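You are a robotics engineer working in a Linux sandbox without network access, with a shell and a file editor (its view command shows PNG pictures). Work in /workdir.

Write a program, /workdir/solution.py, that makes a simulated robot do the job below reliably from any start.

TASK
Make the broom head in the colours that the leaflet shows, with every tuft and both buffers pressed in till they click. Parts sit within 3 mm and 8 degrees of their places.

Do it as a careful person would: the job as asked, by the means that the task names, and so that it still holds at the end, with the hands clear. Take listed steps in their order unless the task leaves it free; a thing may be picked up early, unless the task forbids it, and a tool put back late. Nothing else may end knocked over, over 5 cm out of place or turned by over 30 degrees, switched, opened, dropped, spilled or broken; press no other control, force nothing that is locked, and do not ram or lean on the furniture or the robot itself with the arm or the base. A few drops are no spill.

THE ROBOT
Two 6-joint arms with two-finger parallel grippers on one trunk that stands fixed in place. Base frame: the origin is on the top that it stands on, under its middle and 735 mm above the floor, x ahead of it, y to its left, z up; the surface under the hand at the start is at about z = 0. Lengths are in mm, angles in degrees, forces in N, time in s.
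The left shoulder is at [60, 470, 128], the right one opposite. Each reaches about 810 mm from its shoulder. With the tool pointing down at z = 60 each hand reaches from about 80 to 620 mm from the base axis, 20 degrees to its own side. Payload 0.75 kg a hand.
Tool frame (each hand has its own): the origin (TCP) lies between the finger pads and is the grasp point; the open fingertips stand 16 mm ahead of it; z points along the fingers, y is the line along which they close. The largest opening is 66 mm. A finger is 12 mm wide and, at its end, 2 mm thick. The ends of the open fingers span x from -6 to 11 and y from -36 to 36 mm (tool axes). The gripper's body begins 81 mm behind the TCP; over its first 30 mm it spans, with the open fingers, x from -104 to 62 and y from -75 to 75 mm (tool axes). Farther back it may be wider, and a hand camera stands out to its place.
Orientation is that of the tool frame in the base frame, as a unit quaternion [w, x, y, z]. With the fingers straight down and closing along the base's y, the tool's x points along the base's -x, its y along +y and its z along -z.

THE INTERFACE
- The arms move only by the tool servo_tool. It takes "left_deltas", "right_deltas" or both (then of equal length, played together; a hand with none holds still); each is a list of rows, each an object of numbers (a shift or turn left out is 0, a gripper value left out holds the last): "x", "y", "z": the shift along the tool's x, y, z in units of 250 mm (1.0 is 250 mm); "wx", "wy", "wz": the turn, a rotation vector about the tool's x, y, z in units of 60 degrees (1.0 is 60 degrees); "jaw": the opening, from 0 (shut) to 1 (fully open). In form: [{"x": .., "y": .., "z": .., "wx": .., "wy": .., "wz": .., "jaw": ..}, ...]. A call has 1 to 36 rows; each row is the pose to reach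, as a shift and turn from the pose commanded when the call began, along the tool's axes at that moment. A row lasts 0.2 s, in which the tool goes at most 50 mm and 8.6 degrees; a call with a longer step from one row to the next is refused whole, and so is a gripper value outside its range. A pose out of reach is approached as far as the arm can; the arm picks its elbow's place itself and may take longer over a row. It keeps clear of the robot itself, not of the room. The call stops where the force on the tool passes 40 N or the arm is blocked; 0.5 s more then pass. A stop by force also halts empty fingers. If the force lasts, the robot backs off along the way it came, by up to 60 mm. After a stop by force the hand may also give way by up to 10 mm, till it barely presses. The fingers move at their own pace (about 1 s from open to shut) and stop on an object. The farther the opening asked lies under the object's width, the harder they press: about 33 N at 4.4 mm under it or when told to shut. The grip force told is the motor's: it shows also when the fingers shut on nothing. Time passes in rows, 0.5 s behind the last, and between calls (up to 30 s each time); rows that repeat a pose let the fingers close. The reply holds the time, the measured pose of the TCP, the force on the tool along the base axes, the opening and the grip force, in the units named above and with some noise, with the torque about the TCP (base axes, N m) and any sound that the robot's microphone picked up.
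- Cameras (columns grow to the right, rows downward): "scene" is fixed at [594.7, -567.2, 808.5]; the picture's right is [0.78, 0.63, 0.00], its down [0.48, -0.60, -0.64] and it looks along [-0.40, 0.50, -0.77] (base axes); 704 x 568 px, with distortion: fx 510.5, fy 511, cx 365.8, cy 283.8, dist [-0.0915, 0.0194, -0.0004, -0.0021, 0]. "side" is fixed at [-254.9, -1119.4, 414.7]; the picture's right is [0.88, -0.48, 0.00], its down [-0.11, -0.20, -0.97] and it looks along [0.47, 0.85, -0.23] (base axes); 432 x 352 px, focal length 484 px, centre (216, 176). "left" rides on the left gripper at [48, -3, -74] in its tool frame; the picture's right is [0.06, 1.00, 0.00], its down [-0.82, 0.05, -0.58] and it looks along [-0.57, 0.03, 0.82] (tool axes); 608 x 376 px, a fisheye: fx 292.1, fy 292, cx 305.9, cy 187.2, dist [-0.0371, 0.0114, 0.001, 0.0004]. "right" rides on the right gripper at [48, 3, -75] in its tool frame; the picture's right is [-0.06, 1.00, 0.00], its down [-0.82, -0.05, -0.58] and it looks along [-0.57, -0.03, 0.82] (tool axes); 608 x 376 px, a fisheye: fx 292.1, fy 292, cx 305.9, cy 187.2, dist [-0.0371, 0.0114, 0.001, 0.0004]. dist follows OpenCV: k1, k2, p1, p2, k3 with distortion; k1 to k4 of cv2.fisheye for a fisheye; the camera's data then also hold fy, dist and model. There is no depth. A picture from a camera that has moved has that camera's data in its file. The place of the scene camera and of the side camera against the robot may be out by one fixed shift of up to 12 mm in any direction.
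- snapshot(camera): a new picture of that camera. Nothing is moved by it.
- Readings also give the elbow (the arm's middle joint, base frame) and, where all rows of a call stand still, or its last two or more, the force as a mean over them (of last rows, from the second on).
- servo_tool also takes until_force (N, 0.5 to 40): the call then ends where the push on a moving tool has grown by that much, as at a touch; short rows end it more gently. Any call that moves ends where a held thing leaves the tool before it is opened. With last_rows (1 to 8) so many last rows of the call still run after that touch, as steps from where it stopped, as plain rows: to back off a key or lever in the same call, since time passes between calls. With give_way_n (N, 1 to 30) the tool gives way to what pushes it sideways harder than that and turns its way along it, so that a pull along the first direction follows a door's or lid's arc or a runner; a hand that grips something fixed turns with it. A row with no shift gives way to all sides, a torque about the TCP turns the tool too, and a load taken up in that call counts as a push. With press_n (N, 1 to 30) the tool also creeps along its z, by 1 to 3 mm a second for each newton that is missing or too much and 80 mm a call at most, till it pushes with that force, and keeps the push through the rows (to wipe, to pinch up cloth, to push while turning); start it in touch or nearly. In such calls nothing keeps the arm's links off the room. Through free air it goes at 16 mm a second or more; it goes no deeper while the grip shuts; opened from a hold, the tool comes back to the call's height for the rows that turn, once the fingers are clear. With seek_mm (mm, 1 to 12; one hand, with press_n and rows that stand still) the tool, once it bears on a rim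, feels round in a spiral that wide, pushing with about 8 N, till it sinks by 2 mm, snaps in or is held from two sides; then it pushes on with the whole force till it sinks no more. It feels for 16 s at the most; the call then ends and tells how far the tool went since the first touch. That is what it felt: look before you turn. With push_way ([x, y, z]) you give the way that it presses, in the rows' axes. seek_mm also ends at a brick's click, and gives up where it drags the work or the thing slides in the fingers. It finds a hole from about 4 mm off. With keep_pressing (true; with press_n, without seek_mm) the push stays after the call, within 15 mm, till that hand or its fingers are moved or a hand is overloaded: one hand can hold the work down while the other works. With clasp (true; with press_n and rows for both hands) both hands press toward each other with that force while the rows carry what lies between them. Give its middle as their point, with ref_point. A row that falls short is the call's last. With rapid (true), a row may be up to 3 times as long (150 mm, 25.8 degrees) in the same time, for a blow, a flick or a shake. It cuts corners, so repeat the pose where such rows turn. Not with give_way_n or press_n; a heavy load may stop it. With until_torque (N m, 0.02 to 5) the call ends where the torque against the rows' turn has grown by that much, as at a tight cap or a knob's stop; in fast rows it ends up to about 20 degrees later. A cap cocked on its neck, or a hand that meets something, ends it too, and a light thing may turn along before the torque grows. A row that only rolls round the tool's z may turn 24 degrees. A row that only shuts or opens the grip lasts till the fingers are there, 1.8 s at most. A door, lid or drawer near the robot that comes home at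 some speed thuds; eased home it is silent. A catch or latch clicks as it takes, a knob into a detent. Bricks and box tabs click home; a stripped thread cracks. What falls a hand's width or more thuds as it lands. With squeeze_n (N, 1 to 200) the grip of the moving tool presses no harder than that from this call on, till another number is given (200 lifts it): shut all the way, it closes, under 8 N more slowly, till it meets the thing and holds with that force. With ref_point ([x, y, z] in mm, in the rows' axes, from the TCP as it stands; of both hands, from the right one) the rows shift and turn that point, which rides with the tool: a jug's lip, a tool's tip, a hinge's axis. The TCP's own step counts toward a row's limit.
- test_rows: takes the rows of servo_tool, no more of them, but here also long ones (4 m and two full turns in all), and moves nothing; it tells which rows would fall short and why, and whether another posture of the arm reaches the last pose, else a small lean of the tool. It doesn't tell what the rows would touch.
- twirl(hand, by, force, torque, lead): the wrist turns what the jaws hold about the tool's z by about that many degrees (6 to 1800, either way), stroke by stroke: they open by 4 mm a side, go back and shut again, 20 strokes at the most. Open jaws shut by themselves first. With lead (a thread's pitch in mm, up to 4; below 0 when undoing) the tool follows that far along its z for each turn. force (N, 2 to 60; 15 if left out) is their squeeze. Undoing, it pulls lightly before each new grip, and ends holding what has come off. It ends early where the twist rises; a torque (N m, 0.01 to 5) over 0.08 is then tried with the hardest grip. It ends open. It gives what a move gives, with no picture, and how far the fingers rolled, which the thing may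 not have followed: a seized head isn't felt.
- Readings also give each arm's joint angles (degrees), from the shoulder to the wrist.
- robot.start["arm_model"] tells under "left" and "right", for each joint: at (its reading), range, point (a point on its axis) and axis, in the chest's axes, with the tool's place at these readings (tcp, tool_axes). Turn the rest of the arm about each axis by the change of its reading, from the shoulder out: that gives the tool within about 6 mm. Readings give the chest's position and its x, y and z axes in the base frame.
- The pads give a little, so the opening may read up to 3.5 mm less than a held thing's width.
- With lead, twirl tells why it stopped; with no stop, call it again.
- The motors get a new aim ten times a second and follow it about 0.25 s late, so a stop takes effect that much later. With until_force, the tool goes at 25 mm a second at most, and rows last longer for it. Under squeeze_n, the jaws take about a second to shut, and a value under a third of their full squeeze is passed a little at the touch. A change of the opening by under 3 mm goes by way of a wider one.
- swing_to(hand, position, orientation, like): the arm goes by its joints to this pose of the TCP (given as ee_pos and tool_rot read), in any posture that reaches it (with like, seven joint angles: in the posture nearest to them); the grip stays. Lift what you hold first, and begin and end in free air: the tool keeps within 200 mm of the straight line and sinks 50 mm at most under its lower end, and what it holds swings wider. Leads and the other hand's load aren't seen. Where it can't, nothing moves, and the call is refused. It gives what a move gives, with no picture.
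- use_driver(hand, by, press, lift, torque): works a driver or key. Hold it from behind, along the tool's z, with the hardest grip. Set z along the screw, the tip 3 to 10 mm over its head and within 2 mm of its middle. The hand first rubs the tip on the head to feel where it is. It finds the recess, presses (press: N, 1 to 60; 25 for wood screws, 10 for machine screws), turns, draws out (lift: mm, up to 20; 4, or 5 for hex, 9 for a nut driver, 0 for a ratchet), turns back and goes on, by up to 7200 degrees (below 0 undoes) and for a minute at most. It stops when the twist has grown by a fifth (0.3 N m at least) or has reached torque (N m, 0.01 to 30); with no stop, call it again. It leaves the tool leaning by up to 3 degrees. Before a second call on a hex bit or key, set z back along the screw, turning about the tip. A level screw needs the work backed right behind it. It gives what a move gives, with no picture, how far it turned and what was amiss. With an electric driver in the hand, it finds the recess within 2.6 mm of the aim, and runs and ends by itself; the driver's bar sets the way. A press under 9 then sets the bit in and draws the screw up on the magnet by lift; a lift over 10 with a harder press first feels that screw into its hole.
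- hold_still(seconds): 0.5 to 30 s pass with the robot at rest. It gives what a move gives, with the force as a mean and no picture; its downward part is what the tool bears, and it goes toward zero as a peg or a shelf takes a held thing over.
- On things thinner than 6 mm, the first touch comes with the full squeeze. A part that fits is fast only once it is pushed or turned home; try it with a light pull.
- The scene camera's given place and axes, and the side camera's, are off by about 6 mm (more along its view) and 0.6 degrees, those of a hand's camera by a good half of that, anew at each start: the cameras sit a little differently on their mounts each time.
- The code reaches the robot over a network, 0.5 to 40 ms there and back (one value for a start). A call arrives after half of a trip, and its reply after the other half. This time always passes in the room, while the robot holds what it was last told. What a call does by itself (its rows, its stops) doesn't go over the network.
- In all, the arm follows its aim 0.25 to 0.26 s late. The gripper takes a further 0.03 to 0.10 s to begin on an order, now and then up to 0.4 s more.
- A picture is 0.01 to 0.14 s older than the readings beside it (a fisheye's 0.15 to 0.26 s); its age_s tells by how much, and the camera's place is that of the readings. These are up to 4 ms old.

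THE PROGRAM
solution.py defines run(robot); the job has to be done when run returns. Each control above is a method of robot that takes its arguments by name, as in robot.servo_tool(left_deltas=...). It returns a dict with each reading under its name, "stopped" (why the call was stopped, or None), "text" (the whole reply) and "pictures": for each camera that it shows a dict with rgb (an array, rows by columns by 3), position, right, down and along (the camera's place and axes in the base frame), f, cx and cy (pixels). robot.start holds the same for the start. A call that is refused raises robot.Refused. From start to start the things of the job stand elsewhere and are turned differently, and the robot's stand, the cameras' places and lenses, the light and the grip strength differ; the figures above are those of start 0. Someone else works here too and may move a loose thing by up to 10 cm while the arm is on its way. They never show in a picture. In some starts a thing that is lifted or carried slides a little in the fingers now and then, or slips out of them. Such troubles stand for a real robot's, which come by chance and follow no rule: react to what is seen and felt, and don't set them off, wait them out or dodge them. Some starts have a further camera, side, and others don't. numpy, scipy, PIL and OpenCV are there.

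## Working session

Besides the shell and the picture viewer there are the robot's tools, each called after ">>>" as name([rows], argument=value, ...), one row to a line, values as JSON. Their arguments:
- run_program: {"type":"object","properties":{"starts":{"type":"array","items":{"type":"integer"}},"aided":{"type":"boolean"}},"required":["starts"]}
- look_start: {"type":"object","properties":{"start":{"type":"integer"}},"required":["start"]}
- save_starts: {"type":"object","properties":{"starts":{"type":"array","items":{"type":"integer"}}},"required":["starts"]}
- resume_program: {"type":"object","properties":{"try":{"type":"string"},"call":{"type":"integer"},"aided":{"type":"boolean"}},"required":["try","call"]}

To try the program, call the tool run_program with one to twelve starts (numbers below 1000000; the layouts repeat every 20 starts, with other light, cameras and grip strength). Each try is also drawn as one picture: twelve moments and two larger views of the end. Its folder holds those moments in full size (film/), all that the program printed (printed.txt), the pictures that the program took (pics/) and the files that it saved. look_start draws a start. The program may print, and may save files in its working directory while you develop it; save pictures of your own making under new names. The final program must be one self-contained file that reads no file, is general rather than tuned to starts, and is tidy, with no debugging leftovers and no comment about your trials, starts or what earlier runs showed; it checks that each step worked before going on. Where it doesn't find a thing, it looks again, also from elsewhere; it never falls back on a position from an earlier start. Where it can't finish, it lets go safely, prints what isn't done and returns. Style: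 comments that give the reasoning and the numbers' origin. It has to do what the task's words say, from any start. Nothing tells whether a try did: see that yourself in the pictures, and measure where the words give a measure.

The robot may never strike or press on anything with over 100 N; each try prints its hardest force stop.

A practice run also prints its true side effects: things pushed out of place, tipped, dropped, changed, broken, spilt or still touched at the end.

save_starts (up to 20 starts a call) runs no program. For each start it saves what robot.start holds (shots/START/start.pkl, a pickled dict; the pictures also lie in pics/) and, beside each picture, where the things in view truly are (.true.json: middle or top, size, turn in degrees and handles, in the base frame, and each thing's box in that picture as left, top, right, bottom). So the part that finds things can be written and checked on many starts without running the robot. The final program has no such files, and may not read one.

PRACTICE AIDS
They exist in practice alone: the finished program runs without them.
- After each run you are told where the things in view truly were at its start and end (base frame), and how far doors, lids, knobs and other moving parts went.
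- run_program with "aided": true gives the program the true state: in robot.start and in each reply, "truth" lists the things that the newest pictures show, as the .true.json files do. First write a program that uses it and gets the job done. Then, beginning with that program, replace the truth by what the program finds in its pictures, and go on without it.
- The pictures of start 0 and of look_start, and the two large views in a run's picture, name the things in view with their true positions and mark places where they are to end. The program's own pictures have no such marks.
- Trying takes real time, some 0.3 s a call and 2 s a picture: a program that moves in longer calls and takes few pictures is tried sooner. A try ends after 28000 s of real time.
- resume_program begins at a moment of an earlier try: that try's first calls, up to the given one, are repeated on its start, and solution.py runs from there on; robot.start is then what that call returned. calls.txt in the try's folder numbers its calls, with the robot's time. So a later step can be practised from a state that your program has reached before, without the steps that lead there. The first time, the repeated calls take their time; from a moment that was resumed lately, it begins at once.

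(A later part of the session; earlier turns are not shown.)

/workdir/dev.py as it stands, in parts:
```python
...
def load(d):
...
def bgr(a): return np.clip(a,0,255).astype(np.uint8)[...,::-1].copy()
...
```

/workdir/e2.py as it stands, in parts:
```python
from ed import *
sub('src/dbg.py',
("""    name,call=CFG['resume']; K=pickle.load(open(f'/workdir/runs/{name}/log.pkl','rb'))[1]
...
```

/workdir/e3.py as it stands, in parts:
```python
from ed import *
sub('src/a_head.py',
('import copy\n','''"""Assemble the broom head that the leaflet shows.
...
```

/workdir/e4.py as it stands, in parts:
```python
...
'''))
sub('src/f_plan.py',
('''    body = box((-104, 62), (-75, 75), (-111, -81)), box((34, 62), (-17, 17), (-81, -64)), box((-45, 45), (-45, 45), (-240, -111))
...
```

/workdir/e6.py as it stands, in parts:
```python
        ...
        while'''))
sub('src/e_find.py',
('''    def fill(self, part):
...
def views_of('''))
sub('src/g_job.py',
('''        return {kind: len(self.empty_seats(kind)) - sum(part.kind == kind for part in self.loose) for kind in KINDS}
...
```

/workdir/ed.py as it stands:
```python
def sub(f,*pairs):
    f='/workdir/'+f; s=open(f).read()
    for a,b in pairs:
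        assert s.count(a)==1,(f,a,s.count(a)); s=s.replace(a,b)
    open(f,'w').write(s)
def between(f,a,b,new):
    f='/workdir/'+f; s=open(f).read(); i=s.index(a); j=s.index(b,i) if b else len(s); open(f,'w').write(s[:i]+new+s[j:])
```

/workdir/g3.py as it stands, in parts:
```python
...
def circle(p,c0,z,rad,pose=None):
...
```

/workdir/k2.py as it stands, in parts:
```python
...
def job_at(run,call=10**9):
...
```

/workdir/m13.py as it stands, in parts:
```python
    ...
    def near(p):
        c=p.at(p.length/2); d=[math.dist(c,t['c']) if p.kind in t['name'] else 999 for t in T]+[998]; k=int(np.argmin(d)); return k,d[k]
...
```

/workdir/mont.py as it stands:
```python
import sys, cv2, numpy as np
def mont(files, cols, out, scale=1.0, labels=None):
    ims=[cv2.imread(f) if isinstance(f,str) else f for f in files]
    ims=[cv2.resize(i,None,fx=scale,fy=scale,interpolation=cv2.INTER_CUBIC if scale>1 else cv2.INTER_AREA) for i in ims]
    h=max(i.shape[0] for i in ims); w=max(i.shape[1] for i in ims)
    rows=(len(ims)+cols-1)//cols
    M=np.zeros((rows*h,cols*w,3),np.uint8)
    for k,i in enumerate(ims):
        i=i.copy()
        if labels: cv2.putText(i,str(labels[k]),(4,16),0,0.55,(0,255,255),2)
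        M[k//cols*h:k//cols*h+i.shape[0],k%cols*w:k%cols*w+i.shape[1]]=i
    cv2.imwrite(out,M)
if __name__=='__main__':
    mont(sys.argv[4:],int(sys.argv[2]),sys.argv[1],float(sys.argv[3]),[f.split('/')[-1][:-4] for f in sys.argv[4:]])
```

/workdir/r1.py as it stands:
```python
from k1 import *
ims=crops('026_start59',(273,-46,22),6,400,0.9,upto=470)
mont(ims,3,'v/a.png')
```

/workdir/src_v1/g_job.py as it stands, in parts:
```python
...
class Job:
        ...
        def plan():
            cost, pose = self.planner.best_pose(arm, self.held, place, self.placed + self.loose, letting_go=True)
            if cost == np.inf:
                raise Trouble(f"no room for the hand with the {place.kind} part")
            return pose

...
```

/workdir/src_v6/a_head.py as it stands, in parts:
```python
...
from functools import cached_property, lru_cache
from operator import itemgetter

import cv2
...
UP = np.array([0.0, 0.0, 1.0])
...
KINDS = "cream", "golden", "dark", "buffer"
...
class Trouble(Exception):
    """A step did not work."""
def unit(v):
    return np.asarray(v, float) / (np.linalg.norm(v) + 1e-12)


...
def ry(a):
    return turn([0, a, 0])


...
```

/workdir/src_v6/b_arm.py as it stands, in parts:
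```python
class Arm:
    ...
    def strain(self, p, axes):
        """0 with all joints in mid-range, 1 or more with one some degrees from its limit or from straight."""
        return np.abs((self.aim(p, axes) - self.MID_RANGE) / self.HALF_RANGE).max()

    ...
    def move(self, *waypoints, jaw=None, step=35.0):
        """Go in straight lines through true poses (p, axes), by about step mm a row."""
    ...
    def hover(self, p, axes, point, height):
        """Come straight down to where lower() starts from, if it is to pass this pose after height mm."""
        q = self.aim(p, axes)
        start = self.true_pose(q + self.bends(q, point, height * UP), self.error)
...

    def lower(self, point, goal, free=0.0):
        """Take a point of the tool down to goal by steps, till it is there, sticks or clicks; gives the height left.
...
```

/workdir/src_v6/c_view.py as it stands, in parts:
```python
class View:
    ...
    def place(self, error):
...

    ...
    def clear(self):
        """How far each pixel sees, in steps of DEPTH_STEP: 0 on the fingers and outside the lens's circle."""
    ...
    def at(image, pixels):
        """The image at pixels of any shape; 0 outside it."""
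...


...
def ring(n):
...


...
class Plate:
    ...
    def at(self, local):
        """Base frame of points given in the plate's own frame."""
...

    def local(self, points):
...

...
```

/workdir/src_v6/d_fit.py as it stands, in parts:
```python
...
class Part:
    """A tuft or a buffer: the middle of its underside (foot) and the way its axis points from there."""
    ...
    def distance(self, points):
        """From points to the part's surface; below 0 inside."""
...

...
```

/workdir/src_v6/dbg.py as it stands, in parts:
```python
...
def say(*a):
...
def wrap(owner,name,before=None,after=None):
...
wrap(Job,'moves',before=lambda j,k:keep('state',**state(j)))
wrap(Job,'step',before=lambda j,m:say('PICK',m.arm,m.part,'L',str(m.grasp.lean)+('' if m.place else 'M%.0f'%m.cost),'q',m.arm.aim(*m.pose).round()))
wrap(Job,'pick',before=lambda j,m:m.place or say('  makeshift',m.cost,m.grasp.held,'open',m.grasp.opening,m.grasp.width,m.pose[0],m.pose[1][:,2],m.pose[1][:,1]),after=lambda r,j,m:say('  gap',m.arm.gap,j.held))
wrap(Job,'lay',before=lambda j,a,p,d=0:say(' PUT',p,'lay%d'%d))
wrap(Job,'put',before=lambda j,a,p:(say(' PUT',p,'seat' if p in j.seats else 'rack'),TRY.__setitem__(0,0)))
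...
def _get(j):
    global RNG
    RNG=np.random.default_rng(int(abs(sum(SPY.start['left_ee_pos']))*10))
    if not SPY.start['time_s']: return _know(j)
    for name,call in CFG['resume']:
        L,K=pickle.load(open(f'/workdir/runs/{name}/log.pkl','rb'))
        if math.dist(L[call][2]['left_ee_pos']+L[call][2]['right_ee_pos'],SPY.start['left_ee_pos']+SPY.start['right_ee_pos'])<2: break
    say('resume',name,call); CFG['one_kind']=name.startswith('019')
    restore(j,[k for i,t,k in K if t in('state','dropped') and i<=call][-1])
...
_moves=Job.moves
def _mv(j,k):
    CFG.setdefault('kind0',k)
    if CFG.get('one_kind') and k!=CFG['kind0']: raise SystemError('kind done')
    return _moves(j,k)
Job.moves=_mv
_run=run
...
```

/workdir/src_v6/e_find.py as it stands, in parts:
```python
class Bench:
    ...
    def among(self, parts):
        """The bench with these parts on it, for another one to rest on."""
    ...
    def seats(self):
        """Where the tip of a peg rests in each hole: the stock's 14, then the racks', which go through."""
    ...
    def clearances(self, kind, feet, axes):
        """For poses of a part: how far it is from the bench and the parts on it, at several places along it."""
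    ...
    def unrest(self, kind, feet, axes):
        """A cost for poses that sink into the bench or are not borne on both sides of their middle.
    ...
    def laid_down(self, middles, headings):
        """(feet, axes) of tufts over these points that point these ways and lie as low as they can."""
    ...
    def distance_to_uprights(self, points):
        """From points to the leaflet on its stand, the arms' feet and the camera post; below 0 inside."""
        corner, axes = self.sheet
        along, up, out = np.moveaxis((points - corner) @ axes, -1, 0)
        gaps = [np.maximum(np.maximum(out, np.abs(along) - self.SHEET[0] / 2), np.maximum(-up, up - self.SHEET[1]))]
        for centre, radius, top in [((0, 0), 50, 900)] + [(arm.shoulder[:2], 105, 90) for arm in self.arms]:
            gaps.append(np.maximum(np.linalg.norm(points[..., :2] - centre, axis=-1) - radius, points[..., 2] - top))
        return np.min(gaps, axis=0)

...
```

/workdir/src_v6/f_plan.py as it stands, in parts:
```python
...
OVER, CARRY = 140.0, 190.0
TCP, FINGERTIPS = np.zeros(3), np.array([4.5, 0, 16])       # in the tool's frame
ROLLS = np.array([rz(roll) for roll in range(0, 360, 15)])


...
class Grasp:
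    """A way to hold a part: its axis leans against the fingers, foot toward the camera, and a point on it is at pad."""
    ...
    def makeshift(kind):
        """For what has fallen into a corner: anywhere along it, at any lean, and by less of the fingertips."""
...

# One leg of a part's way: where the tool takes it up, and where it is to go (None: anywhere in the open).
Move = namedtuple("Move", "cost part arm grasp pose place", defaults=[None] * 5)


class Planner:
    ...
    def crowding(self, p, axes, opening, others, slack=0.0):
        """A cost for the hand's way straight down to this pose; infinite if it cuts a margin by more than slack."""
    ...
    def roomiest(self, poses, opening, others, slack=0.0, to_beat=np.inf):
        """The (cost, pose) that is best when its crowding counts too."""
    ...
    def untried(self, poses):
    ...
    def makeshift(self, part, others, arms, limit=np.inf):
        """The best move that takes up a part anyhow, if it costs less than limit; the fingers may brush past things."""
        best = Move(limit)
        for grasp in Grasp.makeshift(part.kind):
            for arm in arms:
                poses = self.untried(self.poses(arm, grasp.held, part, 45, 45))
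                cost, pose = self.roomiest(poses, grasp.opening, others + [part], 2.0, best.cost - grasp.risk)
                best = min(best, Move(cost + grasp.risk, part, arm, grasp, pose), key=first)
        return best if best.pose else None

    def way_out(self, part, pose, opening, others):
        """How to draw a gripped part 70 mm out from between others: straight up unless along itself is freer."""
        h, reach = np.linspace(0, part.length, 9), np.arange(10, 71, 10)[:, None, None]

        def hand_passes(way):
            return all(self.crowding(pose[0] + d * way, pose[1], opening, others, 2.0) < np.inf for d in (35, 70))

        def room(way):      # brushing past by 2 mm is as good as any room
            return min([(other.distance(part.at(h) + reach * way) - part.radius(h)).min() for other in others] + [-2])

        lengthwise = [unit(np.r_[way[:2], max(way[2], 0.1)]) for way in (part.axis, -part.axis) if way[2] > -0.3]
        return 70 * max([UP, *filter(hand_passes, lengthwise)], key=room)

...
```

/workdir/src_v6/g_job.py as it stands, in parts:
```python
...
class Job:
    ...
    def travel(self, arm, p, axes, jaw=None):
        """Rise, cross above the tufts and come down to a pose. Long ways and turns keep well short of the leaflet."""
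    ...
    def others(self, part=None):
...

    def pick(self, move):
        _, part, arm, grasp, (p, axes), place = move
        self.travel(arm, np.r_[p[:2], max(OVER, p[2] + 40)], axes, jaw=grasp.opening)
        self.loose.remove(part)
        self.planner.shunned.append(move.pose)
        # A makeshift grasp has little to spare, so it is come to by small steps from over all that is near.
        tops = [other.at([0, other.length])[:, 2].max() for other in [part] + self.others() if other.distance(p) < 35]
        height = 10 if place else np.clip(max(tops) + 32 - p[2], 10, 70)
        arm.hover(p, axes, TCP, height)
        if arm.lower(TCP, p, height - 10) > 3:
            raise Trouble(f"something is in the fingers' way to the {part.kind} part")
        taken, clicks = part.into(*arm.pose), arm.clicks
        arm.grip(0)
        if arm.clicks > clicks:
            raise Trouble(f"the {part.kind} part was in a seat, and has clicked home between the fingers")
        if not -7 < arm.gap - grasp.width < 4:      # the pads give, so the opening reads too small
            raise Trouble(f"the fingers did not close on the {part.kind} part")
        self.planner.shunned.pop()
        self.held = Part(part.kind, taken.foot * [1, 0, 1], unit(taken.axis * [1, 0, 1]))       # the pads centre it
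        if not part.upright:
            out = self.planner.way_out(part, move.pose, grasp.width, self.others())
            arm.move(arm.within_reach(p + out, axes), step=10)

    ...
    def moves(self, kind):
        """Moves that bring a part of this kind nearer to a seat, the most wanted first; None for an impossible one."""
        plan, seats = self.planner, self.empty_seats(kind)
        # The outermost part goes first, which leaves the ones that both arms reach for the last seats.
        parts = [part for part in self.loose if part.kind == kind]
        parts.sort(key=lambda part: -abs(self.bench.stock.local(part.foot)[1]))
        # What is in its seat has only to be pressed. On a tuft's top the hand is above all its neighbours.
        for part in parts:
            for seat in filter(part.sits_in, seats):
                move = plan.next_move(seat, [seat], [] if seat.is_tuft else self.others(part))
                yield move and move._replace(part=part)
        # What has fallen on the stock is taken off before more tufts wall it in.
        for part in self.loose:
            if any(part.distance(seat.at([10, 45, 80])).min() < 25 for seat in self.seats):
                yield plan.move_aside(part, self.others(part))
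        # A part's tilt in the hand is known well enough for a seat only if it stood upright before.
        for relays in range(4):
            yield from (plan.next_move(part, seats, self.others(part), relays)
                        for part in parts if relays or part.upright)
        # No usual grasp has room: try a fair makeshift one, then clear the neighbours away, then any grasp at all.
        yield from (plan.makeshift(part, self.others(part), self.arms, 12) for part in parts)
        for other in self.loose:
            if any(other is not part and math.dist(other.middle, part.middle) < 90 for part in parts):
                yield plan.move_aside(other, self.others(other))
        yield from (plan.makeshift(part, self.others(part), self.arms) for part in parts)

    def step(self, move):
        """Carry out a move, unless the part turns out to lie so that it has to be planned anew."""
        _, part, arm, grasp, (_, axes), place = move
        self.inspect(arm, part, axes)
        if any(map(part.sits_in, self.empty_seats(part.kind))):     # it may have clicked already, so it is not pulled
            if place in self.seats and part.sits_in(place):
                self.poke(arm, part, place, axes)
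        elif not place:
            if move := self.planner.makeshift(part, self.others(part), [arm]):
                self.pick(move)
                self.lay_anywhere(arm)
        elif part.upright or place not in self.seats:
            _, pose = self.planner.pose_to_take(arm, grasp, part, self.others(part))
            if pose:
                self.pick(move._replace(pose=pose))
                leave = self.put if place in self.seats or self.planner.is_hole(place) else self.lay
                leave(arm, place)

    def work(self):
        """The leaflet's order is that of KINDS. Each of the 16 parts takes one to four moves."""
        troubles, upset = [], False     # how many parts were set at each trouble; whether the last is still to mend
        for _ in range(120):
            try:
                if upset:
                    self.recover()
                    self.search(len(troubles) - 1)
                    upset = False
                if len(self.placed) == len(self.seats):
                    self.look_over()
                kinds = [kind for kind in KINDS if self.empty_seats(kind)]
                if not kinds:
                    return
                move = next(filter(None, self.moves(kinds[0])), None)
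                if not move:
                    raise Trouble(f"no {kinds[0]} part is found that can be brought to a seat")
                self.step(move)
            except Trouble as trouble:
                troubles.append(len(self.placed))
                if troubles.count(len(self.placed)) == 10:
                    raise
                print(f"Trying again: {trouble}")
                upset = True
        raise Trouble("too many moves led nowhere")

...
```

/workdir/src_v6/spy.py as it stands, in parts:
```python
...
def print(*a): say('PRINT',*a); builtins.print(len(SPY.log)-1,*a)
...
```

View /workdir/v/a.png

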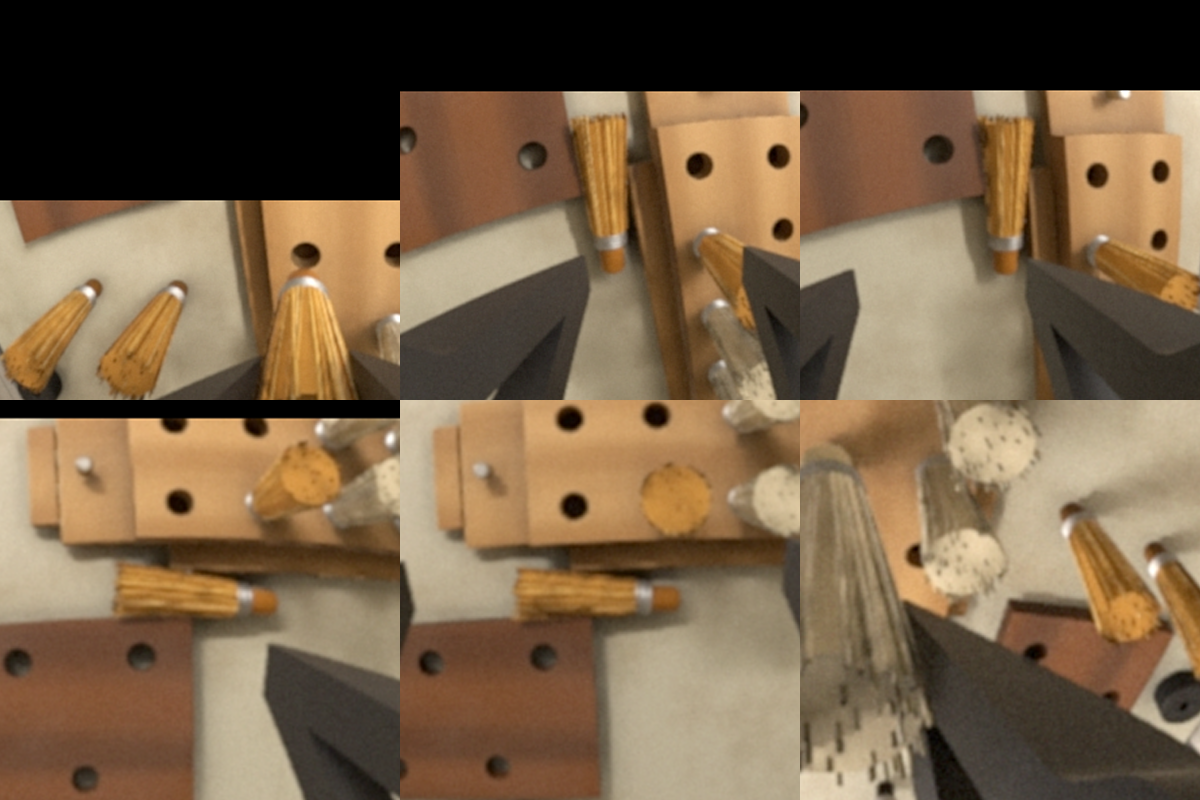

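```bash
cd /workdir && nproc && free -g | head -2 && cat > r2.py <<'E'
# planner coverage for fallen tufts round the stock
from k2 import *
import sys
rng=np.random.default_rng(int(sys.argv[1])); N=int(sys.argv[2])
runs=['026_start59','026_start60','026_start51','026_start55','026_start58','026_start54']
jobs={r:job_at(r,200) for r in runs}
out=[]
while len(out)<N:
    r=runs[rng.integers(len(runs))]; j=jobs[r]; B=j.bench
    order=[s for k in KINDS[:3] for s in rng.permutation(np.array([s for s in j.seats if s.kind==k],object))]
    n=rng.integers(0,14); placed=order[:n]
    mid=B.stock.at([rng.uniform(-110,110),rng.uniform(-230,230),0]); 
    f,a=B.laid_down(mid[None],np.array([rng.uniform(0,6.283)]))
    p=Part(order[n].kind,f[0],a[0])
    if B.among(placed).clearances(p.kind,f,a).min()<-1 or B.unrest(p.kind,f,a)[0]>.02 or B.distance_to_uprights(p.at([0,40,80])).min()<12: continue
    j.placed=list(placed); j.loose=[p]; j.planner.shunned=[]; t=time.time(); costs=[]
    for k in range(3):
        m=next(filter(None,j.moves(p.kind)),None)
        if not m: break
        costs.append(round(m.cost) if not m.place else 'u')
        if m.place: break
        j.planner.shunned.append(m.pose)
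    out.append((r,[j.seats.index(s) for s in placed],p.kind,p.foot,p.axis,costs))
    print(r[-2:],n,B.stock.local(p.middle).round()+[0,0,36],p.axis,costs,'%.0fs'%(time.time()-t),flush=True)
pickle.dump(out,open(f'/tmp/cov{sys.argv[1]}.pkl','wb'))
E
for s in 1 2 3 4; do OMP_NUM_THREADS=1 timeout 550 python r2.py $s 40 > /tmp/cov$s.txt 2>&1 & done; wait; cat /tmp/cov?.txt | wc -l; cat /tmp/cov?.txt | grep -v "'u'" | sort -t'[' -k4 | head -70
```

```text
2
               total        used        free      shared  buff/cache   available
Mem:               3           0           3           0           0           3
81
51 8 [ 11. -97.  46.] [0.79 0.61 0.08] [10, 10, 11] 7s
55 9 [-82. -57.  21.] [-0.85  0.46 -0.24] [10, 10, 14] 103s
59 13 [-71.  50.  22.] [-0.28 -0.96  0.08] [23, 26] 117s
59 12 [-84. -64.  21.] [0.83 0.55 0.08] [24] 76s
55 12 [-56. -15.  33.] [-0.6   0.77 -0.24] [29] 43s
51 4 [  16. -157.   32.] [ 0.95 -0.3   0.04] [4, 4, 4] 6s
54 0 [ 31. 162.  31.] [-0.83 -0.55  0.08] [4, 4, 5] 5s
60 10 [ -55. -195.   22.] [ 0.97 -0.23  0.08] [4, 4, 6] 94s
59 1 [-69. 129.  22.] [-0.21 -0.97  0.08] [4, 5, 6] 75s
60 8 [103.  84.  22.] [-0.77  0.63  0.08] [4, 7, 11] 97s
51 1 [ 34. -30.  45.] [-1.   -0.02  0.08] [5, 5, 7] 8s
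60 13 [-109. -185.   10.] [0.07 0.99 0.08] [6, 6, 7] 104s
54 11 [65. 10. 27.] [-0.6  -0.76  0.24] [7, 7, 7] 9s
58 10 [   4. -156.   32.] [-0.94  0.35  0.08] [7, 7, 9] 8s
58 9 [-40. 155.  26.] [ 0.02  1.   -0.04] [7, 8, 8] 7s
60 7 [  60. -201.   22.] [0.4  0.91 0.08] [7, 8, 9] 94s
60 13 [  45. -189.   22.] [0.49 0.87 0.08] [7, 9, 11] 102s
58 10 [-85. -50.  20.] [-0.97 -0.1  -0.2 ] [8, 13, 21] 103s
59 1 [-63.  20.  27.] [0.48 0.84 0.24] [8, 8, 9] 7s
59 6 [-89.  22.  19.] [ 0.83 -0.45  0.32] [9, 10, 10] 92s
51 8 [-103.  141.   10.] [ 0.23 -0.97  0.08] [9, 11, 11] 94s
54 1 [-62.  89.  22.] [ 0.13 -0.99  0.08] [9, 11, 13] 86s
54 12 [-66. -39.  22.] [-0.23 -0.97  0.08] [9, 9, 10] 110s
58 5 [-10.  67.  46.] [-0.96  0.26  0.04] [9, 9, 10] 8s
59 8 [-103.  -32.   10.] [-0.39 -0.92  0.08] [] 29s
60 12 [-51.  99.  31.] [0.08 0.99 0.08] [] 39s
55 11 [-98. -60.  17.] [0.83 0.49 0.28] [] 40s
```

```bash
cd /workdir && diff -rq src src_v6; pgrep -fa r2.py; ls /tmp/cov*; cat /tmp/cov?.txt | wc -l; cat /tmp/cov?.txt | grep -c "'u'"
```

```text
/tmp/cov1.txt
/tmp/cov2.txt
/tmp/cov3.txt
/tmp/cov4.txt
81
54
```

```bash
cd /workdir && cat > r3.py <<'E'
# makeshift coverage for fallen tufts round the stock, for several slacks
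from k2 import *
import sys
rng=np.random.default_rng(int(sys.argv[1])); N=int(sys.argv[2])
runs=['026_start59','026_start60','026_start51','026_start55','026_start58','026_start54']
jobs={r:job_at(r,200) for r in runs}
def mk(self, part, others, arms, slack):
    best = Move(np.inf)
    for grasp in Grasp.makeshift(part.kind):
        for arm in arms:
            poses = self.untried(self.poses(arm, grasp.held, part, 45, 45))
            cost, pose = self.roomiest(poses, grasp.opening, others + [part], slack, best.cost - grasp.risk)
            best = min(best, Move(cost + grasp.risk, part, arm, grasp, pose), key=first)
    return best if best.pose else None
n_=0
while n_<N:
    r=runs[rng.integers(len(runs))]; j=jobs[r]; B=j.bench
    order=[s for k in KINDS[:3] for s in rng.permutation(np.array([s for s in j.seats if s.kind==k],object))]
    n=rng.integers(5,14); placed=order[:n]
    mid=B.stock.at([rng.uniform(-100,80),rng.uniform(-160,160),0]); 
    f,a=B.laid_down(mid[None],np.array([rng.choice([1.57,-1.57])+rng.normal()*.4]))
    p=Part(order[n].kind,f[0],a[0])
    if B.among(placed).clearances(p.kind,f,a).min()<-1 or B.unrest(p.kind,f,a)[0]>.02 or B.distance_to_uprights(p.at([0,40,80])).min()<12: continue
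    n_+=1; j.planner.shunned=[]; t=time.time()
    m=mk(j.planner,p,list(placed),j.arms,2.0)
    if m and m.cost<14: print('ok',flush=True); continue
    m2=mk(j.planner,p,list(placed),j.arms,6.0)
    print(r[-2:],n,B.stock.place[:2].round(),B.stock.local(p.middle).round()+[0,0,36],p.axis,m and round(m.cost),m2 and round(m2.cost),'%.0fs'%(time.time()-t),flush=True)
E
for s in 1 2; do OMP_NUM_THREADS=1 timeout 500 python r3.py $s 90 > /tmp/cv$s.txt 2>&1 & done; wait; cat /tmp/cv?.txt | wc -l; cat /tmp/cv?.txt | grep -v "^ok"
```

```text
180
58 10 [211. -35.] [-96.  56.  10.] [-0.14 -0.99  0.08] None None 2s
54 7 [256.  63.] [  49. -107.   31.] [0.   1.   0.08] 15 15 2s
58 5 [211. -35.] [-61. -27.  22.] [-0.03  1.    0.08] None None 2s
51 13 [262. -34.] [-100.  -43.   10.] [0.03 1.   0.08] 16 16 3s
54 5 [256.  63.] [-48.  90.  32.] [-0.2   0.98  0.04] 14 14 1s
59 13 [206.  64.] [-92. 104.  10.] [ 0.11 -0.99  0.08] 25 20 2s
59 9 [206.  64.] [-49.  35.  32.] [-0.18  0.98  0.04] 22 22 1s
51 11 [262. -34.] [ 60. 107.  22.] [-0.19  0.98  0.08] None 32 2s
54 6 [256.  63.] [-49.  77.  32.] [-0.16  0.99  0.04] 14 14 1s
59 13 [206.  64.] [ 68. 147.  22.] [ 0.09 -0.99  0.08] None None 1s
55 10 [208.  11.] [45. 49. 32.] [-0.04 -1.    0.08] 28 28 2s
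55 6 [208.  11.] [-46. -12.  32.] [ 0.07 -0.99  0.08] None None 2s
54 6 [256.  63.] [-53. 123.  22.] [-0.09 -0.99  0.08] None None 2s
58 9 [211. -35.] [-48.  17.  32.] [-0.09  0.99  0.08] None 75 2s
59 8 [206.  64.] [-44.  16.  32.] [-0.05 -1.    0.08] None None 2s
54 10 [256.  63.] [-59. -15.  22.] [0.14 0.99 0.08] None 22 2s
58 11 [211. -35.] [-46.  36.  32.] [0.11 0.99 0.08] None None 2s
59 11 [206.  64.] [  59. -124.   27.] [-0.31  0.92  0.24] 15 15 2s
55 6 [208.  11.] [-89. -67.  18.] [-0.3  -0.95 -0.12] None 24 1s
60 9 [262. -33.] [ -54. -108.   22.] [ 0.11 -0.99  0.08] None 39 1s
58 13 [211. -35.] [-65.  44.  22.] [0.1  0.99 0.08] None None 2s
58 5 [211. -35.] [-64.   4.  27.] [0.65 0.71 0.28] 27 25 2s
60 12 [262. -33.] [-49.  76.  32.] [-0.2  -0.98  0.04] 32 32 1s
60 13 [262. -33.] [-46. 107.  31.] [-0.1  -0.99  0.08] 24 24 2s
58 10 [211. -35.] [-45. -92.  32.] [-0.1   0.99  0.08] None 44 2s
59 8 [206.  64.] [-73. -34.  23.] [-0.78  0.62 -0.12] None 44 2s
59 9 [206.  64.] [-67. -60.  22.] [ 0.24 -0.97  0.08] 24 24 3s
54 9 [256.  63.] [-48.  17.  32.] [ 0.15 -0.99  0.08] 37 37 2s
58 6 [211. -35.] [-81.  14.  22.] [0.07 0.99 0.08] 15 15 2s
59 6 [206.  64.] [-42. 119.  31.] [ 0.02 -1.    0.08] 16 16 1s
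58 7 [211. -35.] [-97. 112.  10.] [0.07 0.99 0.08] None None 1s
54 13 [256.  63.] [-55.  59.  22.] [0.02 1.   0.08] None 42 1s
55 9 [208.  11.] [-59. -49.  22.] [-0.1   0.99  0.08] None None 2s
59 9 [206.  64.] [-58. -66.  27.] [ 0.22 -0.95  0.24] None None 2s
58 10 [211. -35.] [ 45. -53.  32.] [-0.12 -0.99  0.08] 26 26 1s
55 7 [208.  11.] [48. -7. 32.] [-0.02 -1.    0.08] 23 23 2s
54 13 [256.  63.] [ 63. 147.  22.] [0.13 0.99 0.08] 16 16 1s
55 10 [208.  11.] [-98.  71.  10.] [0.27 0.96 0.08] 19 19 2s
```

```bash
cd /workdir && cat > r4.py <<'E'
from dev import *
import json
ims=[]
for s in (0,3,6):
    for c in ('scene','side'):
        try: J=json.load(open(f'shots/{s}/pics/000_{c}.json')); im=cv2.imread(f'shots/{s}/pics/000_{c}.png')
        except Exception as e: continue
        R=np.array([J['right'],J['down'],J['along']]); K=np.array([[J['f'],0,J['cx']],[0,J.get('fy',J['f']),J['cy']],[0,0,1.]])
        im=cv2.resize(bgr(255*(im[...,::-1]/255)**.6),None,fx=2,fy=2,interpolation=cv2.INTER_CUBIC)
        for z in (0,100,200,300):
            P=ring(24)*50+z*UP
            u=cv2.projectPoints((P-J['position'])@R.T,np.zeros(3),np.zeros(3),K,np.array(J.get('dist',[0]*5),float))[0][:,0]
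            for x in u: cv2.circle(im,tuple((x*2).round().astype(int).tolist()),2,(0,255,0),-1)
        u=cv2.projectPoints((np.array([[0,0,120.]])-J['position'])@R.T,np.zeros(3),np.zeros(3),K,np.array(J.get('dist',[0]*5),float))[0][0,0]*2
        ims.append(cv2.warpAffine(im,np.array([[1,0,200-u[0]],[0,1,230-u[1]]]),(400,460)))
mont(ims[:3],3,'v/a.png')
E
python r4.py
```

```text
(no output)
```

View /workdir/v/a.png

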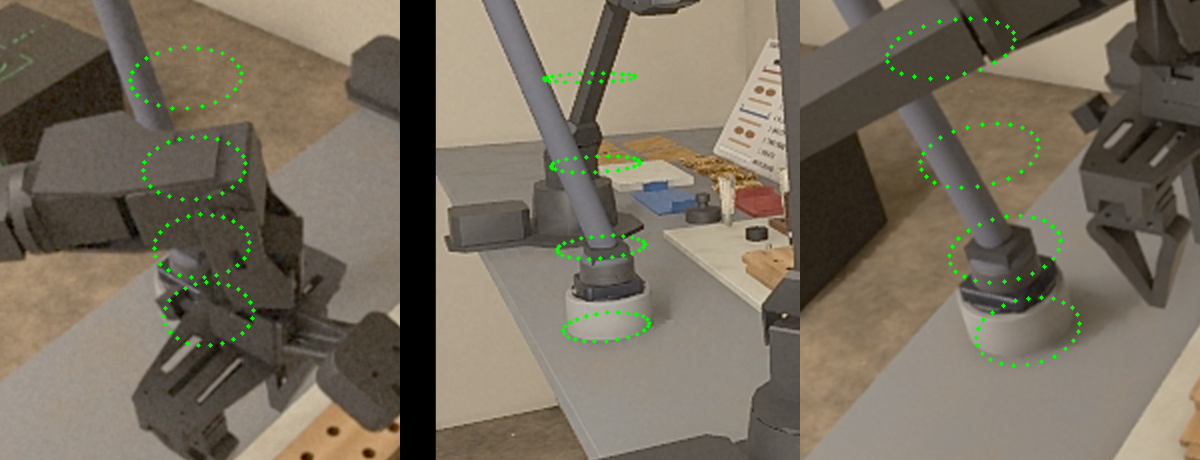

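```bash
cd /workdir && cat > r4.py <<'E'
from dev import *
import json
ims=[]
for s in range(20):
    for c in ('side',):
        try: J=json.load(open(f'shots/{s}/pics/000_{c}.json')); im=cv2.imread(f'shots/{s}/pics/000_{c}.png')
        except Exception as e: continue
        R=np.array([J['right'],J['down'],J['along']]); K=np.array([[J['f'],0,J['cx']],[0,J.get('fy',J['f']),J['cy']],[0,0,1.]])
        im=cv2.resize(bgr(255*(im[...,::-1]/255)**.6),None,fx=2,fy=2,interpolation=cv2.INTER_CUBIC)
        pr=lambda P: cv2.projectPoints((P-J['position'])@R.T,np.zeros(3),np.zeros(3),K,np.array(J.get('dist',[0]*5),float))[0][:,0]
        for z,r in ((0,50),(65,50),(110,35),(200,20),(300,20)):
            for x in pr(ring(16)*r+z*UP): cv2.circle(im,tuple((x*2).round().astype(int).tolist()),1,(0,255,0),-1)
        u=pr(np.array([[0,0,140.]]))[0]*2
        ims.append(cv2.warpAffine(im,np.array([[1,0,110-u[0]],[0,1,190-u[1]]]),(220,380)))
print(len(ims)); mont(ims[:10],5,'v/a.png')
E
python r4.py
```

```text
20
```

View /workdir/v/a.png

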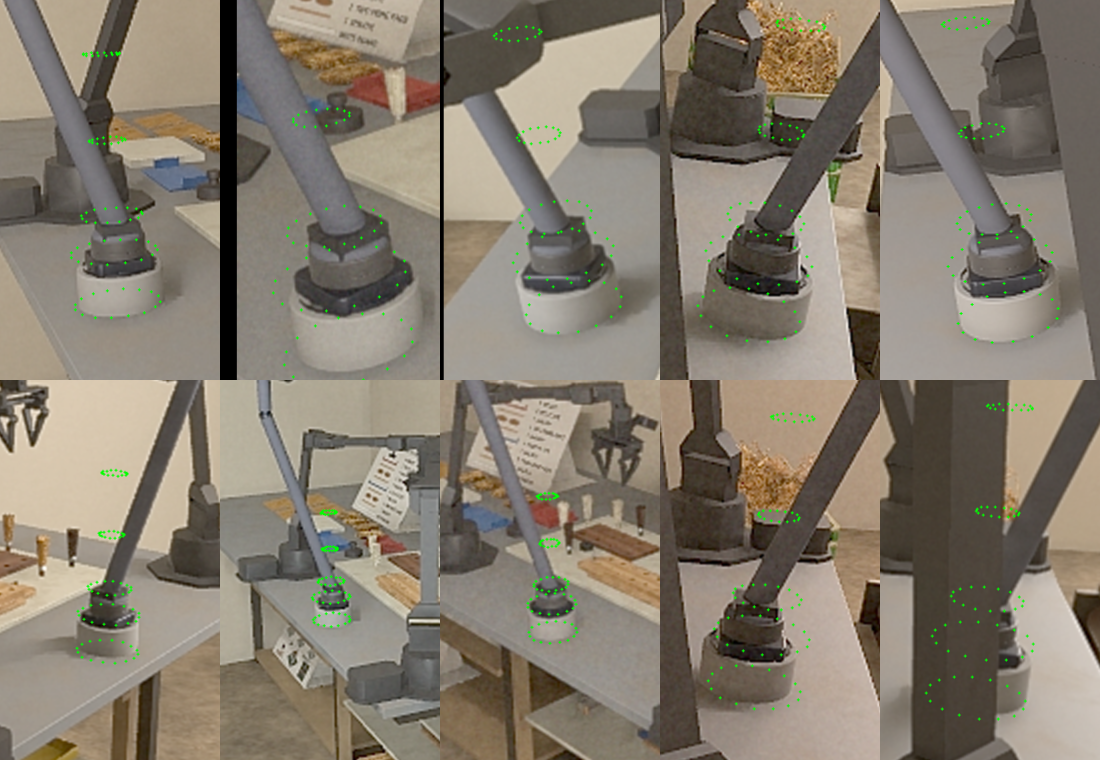

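```bash
cd /workdir && cat ed.py | head -20 && python - <<'E'
from ed import *
sub('src/e_find.py',("""        for centre, radius, top in [((0, 0), 50, 900)] + [(arm.shoulder[:2], 105, 90) for arm in self.arms]:
""","""        post = [((0, 0), 50, 62), ((0, 0), 34, 110), ((0, 0), 18, 200)]     # farther up it leans back out of the way
        for centre, radius, top in post + [(arm.shoulder[:2], 105, 90) for arm in self.arms]:
"""))
E
for s in 1 2; do OMP_NUM_THREADS=1 timeout 500 python r3.py $s 90 > /tmp/cv$s.txt 2>&1 & done; wait; cat /tmp/cv?.txt | wc -l; cat /tmp/cv?.txt | grep -v "^ok"
```

```text
def sub(f,*pairs):
    f='/workdir/'+f; s=open(f).read()
    for a,b in pairs:
        assert s.count(a)==1,(f,a,s.count(a)); s=s.replace(a,b)
    open(f,'w').write(s)
def between(f,a,b,new):
    f='/workdir/'+f; s=open(f).read(); i=s.index(a); j=s.index(b,i) if b else len(s); open(f,'w').write(s[:i]+new+s[j:])
180
58 10 [211. -35.] [-96.  56.  10.] [-0.14 -0.99  0.08] None None 2s
54 7 [256.  63.] [  49. -107.   31.] [0.   1.   0.08] 15 15 2s
54 5 [256.  63.] [-48.  90.  32.] [-0.2   0.98  0.04] 14 14 1s
59 13 [206.  64.] [-92. 104.  10.] [ 0.11 -0.99  0.08] 25 20 2s
59 9 [206.  64.] [-49.  35.  32.] [-0.18  0.98  0.04] 20 20 2s
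51 11 [262. -34.] [ 60. 107.  22.] [-0.19  0.98  0.08] None 32 2s
54 6 [256.  63.] [-49.  77.  32.] [-0.16  0.99  0.04] 14 14 1s
59 13 [206.  64.] [ 68. 147.  22.] [ 0.09 -0.99  0.08] None None 1s
55 10 [208.  11.] [45. 49. 32.] [-0.04 -1.    0.08] 28 28 2s
55 6 [208.  11.] [-46. -12.  32.] [ 0.07 -0.99  0.08] None None 2s
54 6 [256.  63.] [-53. 123.  22.] [-0.09 -0.99  0.08] None None 2s
58 9 [211. -35.] [-48.  17.  32.] [-0.09  0.99  0.08] 38 38 2s
59 8 [206.  64.] [-44.  16.  32.] [-0.05 -1.    0.08] None 75 2s
54 10 [256.  63.] [-59. -15.  22.] [0.14 0.99 0.08] None 22 3s
58 11 [211. -35.] [-46.  36.  32.] [0.11 0.99 0.08] None 62 3s
59 11 [206.  64.] [  59. -124.   27.] [-0.31  0.92  0.24] 15 15 2s
60 9 [262. -33.] [ -54. -108.   22.] [ 0.11 -0.99  0.08] None 39 2s
58 13 [211. -35.] [-65.  44.  22.] [0.1  0.99 0.08] 15 15 2s
60 12 [262. -33.] [-49.  76.  32.] [-0.2  -0.98  0.04] 18 18 2s
60 13 [262. -33.] [-46. 107.  31.] [-0.1  -0.99  0.08] 24 24 2s
58 10 [211. -35.] [-45. -92.  32.] [-0.1   0.99  0.08] 29 29 2s
59 8 [206.  64.] [-73. -34.  23.] [-0.78  0.62 -0.12] None 23 2s
59 9 [206.  64.] [-67. -60.  22.] [ 0.24 -0.97  0.08] 20 20 2s
54 9 [256.  63.] [-48.  17.  32.] [ 0.15 -0.99  0.08] 27 27 2s
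59 6 [206.  64.] [-42. 119.  31.] [ 0.02 -1.    0.08] 14 14 2s
58 7 [211. -35.] [-97. 112.  10.] [0.07 0.99 0.08] 27 27 2s
54 13 [256.  63.] [-55.  59.  22.] [0.02 1.   0.08] None 41 2s
55 9 [208.  11.] [-59. -49.  22.] [-0.1   0.99  0.08] 15 15 2s
59 9 [206.  64.] [-58. -66.  27.] [ 0.22 -0.95  0.24] 15 15 2s
58 10 [211. -35.] [ 45. -53.  32.] [-0.12 -0.99  0.08] 26 26 2s
55 7 [208.  11.] [48. -7. 32.] [-0.02 -1.    0.08] 23 23 2s
54 13 [256.  63.] [ 63. 147.  22.] [0.13 0.99 0.08] 16 16 1s
55 10 [208.  11.] [-98.  71.  10.] [0.27 0.96 0.08] 18 18 2s
```

```bash
cd /workdir && cat > e7.py <<'E'
from ed import *
sub('src/f_plan.py',
("""TCP, FINGERTIPS = np.zeros(3), np.array([4.5, 0, 16])       # in the tool's frame
""","""TCP, FINGERTIPS = np.zeros(3), np.array([4.5, 0, 16])       # in the tool's frame
SHOVE, FORK = 70.0, 6.0     # how far a tuft is pushed out of a corner, and an opening that centres its peg
"""),
("""# One leg of a part's way: where the tool takes it up, and where it is to go (None: anywhere in the open).
""","""# One leg of a part's way: where the tool takes it up, and where it is to go (None: anywhere in the open).
# With no grasp, the part is only pushed on from that pose.
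"""),
("others + [part], 2.0, best.cost - grasp.risk)","others + [part], 4.0, best.cost - grasp.risk)"),
("""    def way_out(self, part, pose, opening, others):
""","""    def shove(self, part, others, arms):
        \"\"\"The best move that pushes a lying tuft along itself, if possible toward the nearer end of the stock.\"\"\"
        best = Move(np.inf)
        for h in (-14, part.length + 14) if part.is_tuft and not part.upright else ():
            behind = Part(part.kind, part.at(h) - 2 * UP)
            way = SHOVE * unit((part.middle - behind.foot) * [1, 1, 0])
            gain = abs(self.bench.stock.local(part.middle + way)[1]) / 3
            for arm, lean in product(arms, range(-30, 46, 15)):
                for cost, (p, axes) in self.untried(self.poses(arm, Part(part.kind, FINGERTIPS, -ry(lean)[:, 2]), behind)):
                    cost += self.crowding(p, axes, FORK, others + [part]) - gain
                    if cost < best.cost and arm.strain(p + way, axes) < 1:
                        cost += sum(self.crowding(p + share * way, axes, FORK, others) for share in (0.3, 0.65, 1)) / 2
                        best = min(best, Move(cost, part, arm, None, (p, axes)), key=first)
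        return best if best.pose else None

    def way_out(self, part, pose, opening, others):
"""))
sub('src/a_head.py',("from operator import itemgetter\n","from itertools import product\nfrom operator import itemgetter\n"))
between('src/g_job.py',"    def pick(self, move):","        taken, clicks = part.into",'''    def reach_for(self, move, opening):
        """Bring the fingers down to a part. Till it is in the hand, its place is unknown and this pose has failed."""
        _, part, arm, _, (p, axes), place = move
        self.travel(arm, np.r_[p[:2], max(OVER, p[2] + 40)], axes, jaw=opening)
        self.loose.remove(part)
        self.planner.shunned.append(move.pose)
        # A makeshift has little to spare, so it is come to by small steps from over all that is near.
        # Its fingertips may come to rest on an edge beside the part, and still get hold of it.
        tops = [other.at([0, other.length])[:, 2].max() for other in [part] + self.others() if other.distance(p) < 35]
        height, enough = (10, 3) if place else (np.clip(max(tops, default=0) + 32 - p[2], 10, 70), 6)
        arm.hover(p, axes, TCP, height)
        if arm.lower(TCP, p, height - 10) > enough:
            raise Trouble(f"something is in the fingers' way to the {part.kind} part")

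    def shove(self, move):
        _, part, arm, _, (p, axes), _ = move
        self.reach_for(move, FORK)
        way = SHOVE * unit((part.middle - p - axes @ FINGERTIPS) * [1, 1, 0])
        arm.move((p + way, axes), step=5)
        raise Trouble(f"no grasp had room at the {part.kind} part, so it was pushed on")

    def pick(self, move):
        _, part, arm, grasp, (p, _), _ = move
        self.reach_for(move, grasp.opening)
''')
sub('src/g_job.py',
("""        # No usual grasp has room: try a fair makeshift one, then clear the neighbours away, then any grasp at all.
""","""        # No usual grasp has room: try a fair makeshift one, then clear the neighbours away.
"""),
("""        yield from (plan.makeshift(part, self.others(part), self.arms) for part in parts)
""","""        # Still none: a poor grasp, a push out of the corner, any grasp at all.
        for part in parts:
            yield plan.makeshift(part, self.others(part), self.arms, 20)
            yield plan.shove(part, self.others(part), self.arms)
            yield plan.makeshift(part, self.others(part), self.arms)
"""),
("""        elif not place:
            if move := self.planner.makeshift""","""        elif not grasp:
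            if move := self.planner.shove(part, self.others(part), [arm]):
                self.shove(move)
        elif not place:
            if move := self.planner.makeshift"""),
("""                if not move:
""","""                if not move:
                    self.planner.shunned.clear()        # a pose that has failed once is better than none
"""))
sub('src/dbg.py',("str(m.grasp.lean)+","(str(m.grasp.lean) if m.grasp else 'SHOVE')+"),
("wrap(Job,'lay',","wrap(Job,'shove',before=lambda j,m:say('  shove',m.cost,m.pose[0],m.pose[1][:,2],m.pose[1][:,1]))\nwrap(Job,'lay',"))
E
python e7.py && awk 'length>120 {print FILENAME": "FNR": "length}' src/[a-g]_*.py
python - <<'E'
from ed import *
sub('r3.py',("m=mk(j.planner,p,list(placed),j.arms,2.0)","m=j.planner.makeshift(p,list(placed),j.arms)"),("m.cost<14","m.cost<20"),
("m2=mk(j.planner,p,list(placed),j.arms,6.0)","m2=j.planner.shove(p,list(placed),j.arms)"),
("m2 and round(m2.cost),","m2 and (round(m2.cost),(B.stock.local(m2.pose[0]+m2.pose[1]@FINGERTIPS).round()+[0,0,36]).tolist(),m2.pose[1][:,2].round(1).tolist()),"))
E
for s in 1 2; do OMP_NUM_THREADS=1 timeout 500 python r3.py $s 90 > /tmp/cv$s.txt 2>&1 & done; wait; cat /tmp/cv?.txt | wc -l; cat /tmp/cv?.txt | grep -v "^ok"
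```

```text
src/f_plan.py: 148: 123
180
58 10 [211. -35.] [-96.  56.  10.] [-0.14 -0.99  0.08] None (-7, [-103.0, 2.0, 12.0], [0.0, 0.0, -1.0]) 1s
59 13 [206.  64.] [-92. 104.  10.] [ 0.11 -0.99  0.08] 20 (-49, [-86.0, 51.0, 12.0], [0.2, 0.1, -1.0]) 2s
51 11 [262. -34.] [ 60. 107.  22.] [-0.19  0.98  0.08] None (-11, [50.0, 160.0, 24.0], [-0.4, -0.2, -0.9]) 1s
59 13 [206.  64.] [ 68. 147.  22.] [ 0.09 -0.99  0.08] None (-62, [73.0, 94.0, 24.0], [0.0, 0.0, -1.0]) 1s
55 10 [208.  11.] [45. 49. 32.] [-0.04 -1.    0.08] 28 (-31, [43.0, -5.0, 34.0], [-0.6, 0.4, -0.7]) 1s
55 6 [208.  11.] [-46. -12.  32.] [ 0.07 -0.99  0.08] None None 2s
54 6 [256.  63.] [-53. 123.  22.] [-0.09 -0.99  0.08] None (-62, [-57.0, 69.0, 24.0], [0.5, 0.0, -0.9]) 1s
58 9 [211. -35.] [-48.  17.  32.] [-0.09  0.99  0.08] 38 (-13, [-53.0, 71.0, 34.0], [0.3, 0.0, -1.0]) 2s
59 8 [206.  64.] [-44.  16.  32.] [-0.05 -1.    0.08] None None 2s
54 10 [256.  63.] [-59. -15.  22.] [0.14 0.99 0.08] 22 (-25, [-51.0, 38.0, 24.0], [0.5, -0.1, -0.9]) 2s
58 11 [211. -35.] [-46.  36.  32.] [0.11 0.99 0.08] None None 2s
60 9 [262. -33.] [ -54. -108.   22.] [ 0.11 -0.99  0.08] None (-10, [-48.0, -161.0, 24.0], [0.5, 0.1, -0.9]) 1s
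60 13 [262. -33.] [-46. 107.  31.] [-0.1  -0.99  0.08] 24 (-54, [-52.0, 54.0, 34.0], [0.5, 0.1, -0.9]) 2s
58 10 [211. -35.] [-45. -92.  32.] [-0.1   0.99  0.08] 29 (-47, [-51.0, -38.0, 34.0], [0.5, 0.0, -0.9]) 1s
59 8 [206.  64.] [-73. -34.  23.] [-0.78  0.62 -0.12] 23 None 1s
54 9 [256.  63.] [-48.  17.  32.] [ 0.15 -0.99  0.08] 27 (-11, [-56.0, 70.0, 26.0], [0.5, 0.0, -0.9]) 1s
58 7 [211. -35.] [-97. 112.  10.] [0.07 0.99 0.08] 27 (-11, [-93.0, 165.0, 12.0], [-0.0, -0.3, -1.0]) 1s
54 13 [256.  63.] [-55.  59.  22.] [0.02 1.   0.08] None (-1, [-54.0, 113.0, 24.0], [0.5, 0.0, -0.9]) 2s
58 10 [211. -35.] [ 45. -53.  32.] [-0.12 -0.99  0.08] 26 None 1s
55 7 [208.  11.] [48. -7. 32.] [-0.02 -1.    0.08] 23 (-18, [49.0, 46.0, 26.0], [-0.3, 0.0, -1.0]) 1s
```

```bash
cd /workdir && python - <<'E'
from ed import *
between('src/f_plan.py',"    def shove(self, part, others, arms):","    def way_out",'''    def shove(self, part, others, arms):
        """The best move that pushes a lying tuft along itself, if possible toward the nearer end of the stock."""
        best = Move(np.inf)
        for h in (-14, part.length + 14) if part.is_tuft and not part.upright else ():
            behind = Part(part.kind, part.at(h) - 2 * UP)
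            way = SHOVE * unit((part.middle - behind.foot) * [1, 1, 0])
            gain = abs(self.bench.stock.local(part.middle + way)[1]) / 3
            for arm, lean in product(arms, range(-30, 46, 15)):
                tips = Part(part.kind, FINGERTIPS, -ry(lean)[:, 2])     # as if they set a part down behind the tuft
                for cost, (p, axes) in self.untried(self.poses(arm, tips, behind)):
                    cost += self.crowding(p, axes, FORK, others + [part], 2.0) - gain
                    if cost < best.cost and arm.strain(p + way, axes) < 1:
                        cost += sum(self.crowding(p + k * way / 3, axes, FORK, others, 2.0) for k in (1, 2, 3)) / 2
                        best = min(best, Move(cost, part, arm, None, (p, axes)), key=first)
        return best if best.pose else None

''')
sub('src/dbg.py',("    return _moves(j,k)\n","""    if CFG.get('shoves'):
        for p in j.loose:
            m=j.planner.shove(p,j.others(p),j.arms) if abs(j.bench.stock.local(p.middle)[0])<110 and abs(j.bench.stock.local(p.middle)[1])<200 else None
            if m: CFG['shoves']-=1; return iter([m])
    return _moves(j,k)
"""))
E
awk 'length>120 {print FILENAME": "FNR": "length}' src/[a-g]_*.py
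echo "CFG.update(resume=[('026_start59',460)],shoves=1,one_kind=True)" > cfg.py; sed -i "s/say('resume',name,call); CFG\['one_kind'\]=name.startswith('019')/say('resume',name,call)/" src/dbg.py; ./mk.sh src/dbg.py cfg.py; sed -n 455,462p runs/026_start59/calls.txt
```

```text
455 607.1 s servo_tool
456 608.1 s hold_still
457 608.1 s snapshot
458 609.4 s servo_tool
459 610.4 s hold_still
460 610.4 s snapshot
461 635.5 s servo_tool
462 636.5 s hold_still
```

>>> resume_program(try="026_start59", call=460, aided=true)

```text
start 59: the program ran to its end; ended at 610 s after 0 calls; force stops 0; side effects: none; picture: runs/027_start59/film.png
truly, at the start (base frame, mm): cream tuft middle [391.0, 396.0, 52.0], turned -22.0 degrees; cream tuft middle [245.0, 349.0, 52.0], turned 91.0 degrees; cream tuft middle [455.0, -244.0, 52.0], turned 125.0 degrees; cream tuft middle [386.0, 456.0, 52.0], turned 121.0 degrees; cream tuft middle [288.0, 441.0, 52.0], turned -82.0 degrees; cream tuft middle [241.0, 276.0, 52.0], turned -3.0 degrees; golden tuft middle [289.0, -304.0, 52.0], turned 61.0 degrees; golden tuft middle [302.0, 5.0, 52.0], turned -92.0 degrees; golden tuft middle [354.0, -7.0, 52.0], turned 25.0 degrees; golden tuft middle [434.0, 127.0, 52.0], turned 38.0 degrees; dark brown tuft middle [401.0, 299.0, 52.0], turned 85.0 degrees; dark brown tuft middle [415.0, -292.0, 52.0], turned -61.0 degrees; dark brown tuft middle [244.0, -217.0, 52.0], turned 146.0 degrees; dark brown tuft middle [454.0, 396.0, 52.0], turned -97.0 degrees; rubber buffer middle [431.0, 54.0, 20.0], turned 177.0 degrees; rubber buffer middle [420.0, -102.0, 20.0], turned 75.0 degrees
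truly, at the end (base frame, mm): cream tuft middle [230.0, 25.0, 62.0], turned -172.0 degrees; cream tuft middle [231.0, 65.0, 62.0], turned 105.0 degrees; cream tuft middle [188.0, 25.0, 62.0], turned 64.0 degrees; cream tuft middle [231.0, 105.0, 62.0], turned 59.0 degrees; cream tuft middle [189.0, 105.0, 62.0], turned -144.0 degrees; cream tuft middle [189.0, 65.0, 62.0], turned -108.0 degrees; golden tuft middle [230.0, -15.0, 62.0], turned 61.0 degrees; golden tuft middle [275.0, -46.0, 22.0], turned 170.0 degrees; golden tuft middle [231.0, 145.0, 62.0], turned -51.0 degrees; golden tuft middle [189.0, 145.0, 62.0], turned 53.0 degrees; dark brown tuft middle [401.0, 299.0, 52.0], turned 85.0 degrees; dark brown tuft middle [415.0, -292.0, 52.0], turned -61.0 degrees; dark brown tuft middle [244.0, -217.0, 52.0], turned 146.0 degrees; dark brown tuft middle [454.0, 396.0, 52.0], turned -97.0 degrees; rubber buffer middle [431.0, 54.0, 20.0], turned 177.0 degrees; rubber buffer middle [420.0, -102.0, 20.0], turned 75.0 degrees
0 Stopped: 'left_ee_pos'
0 Not done: no part was set.
```

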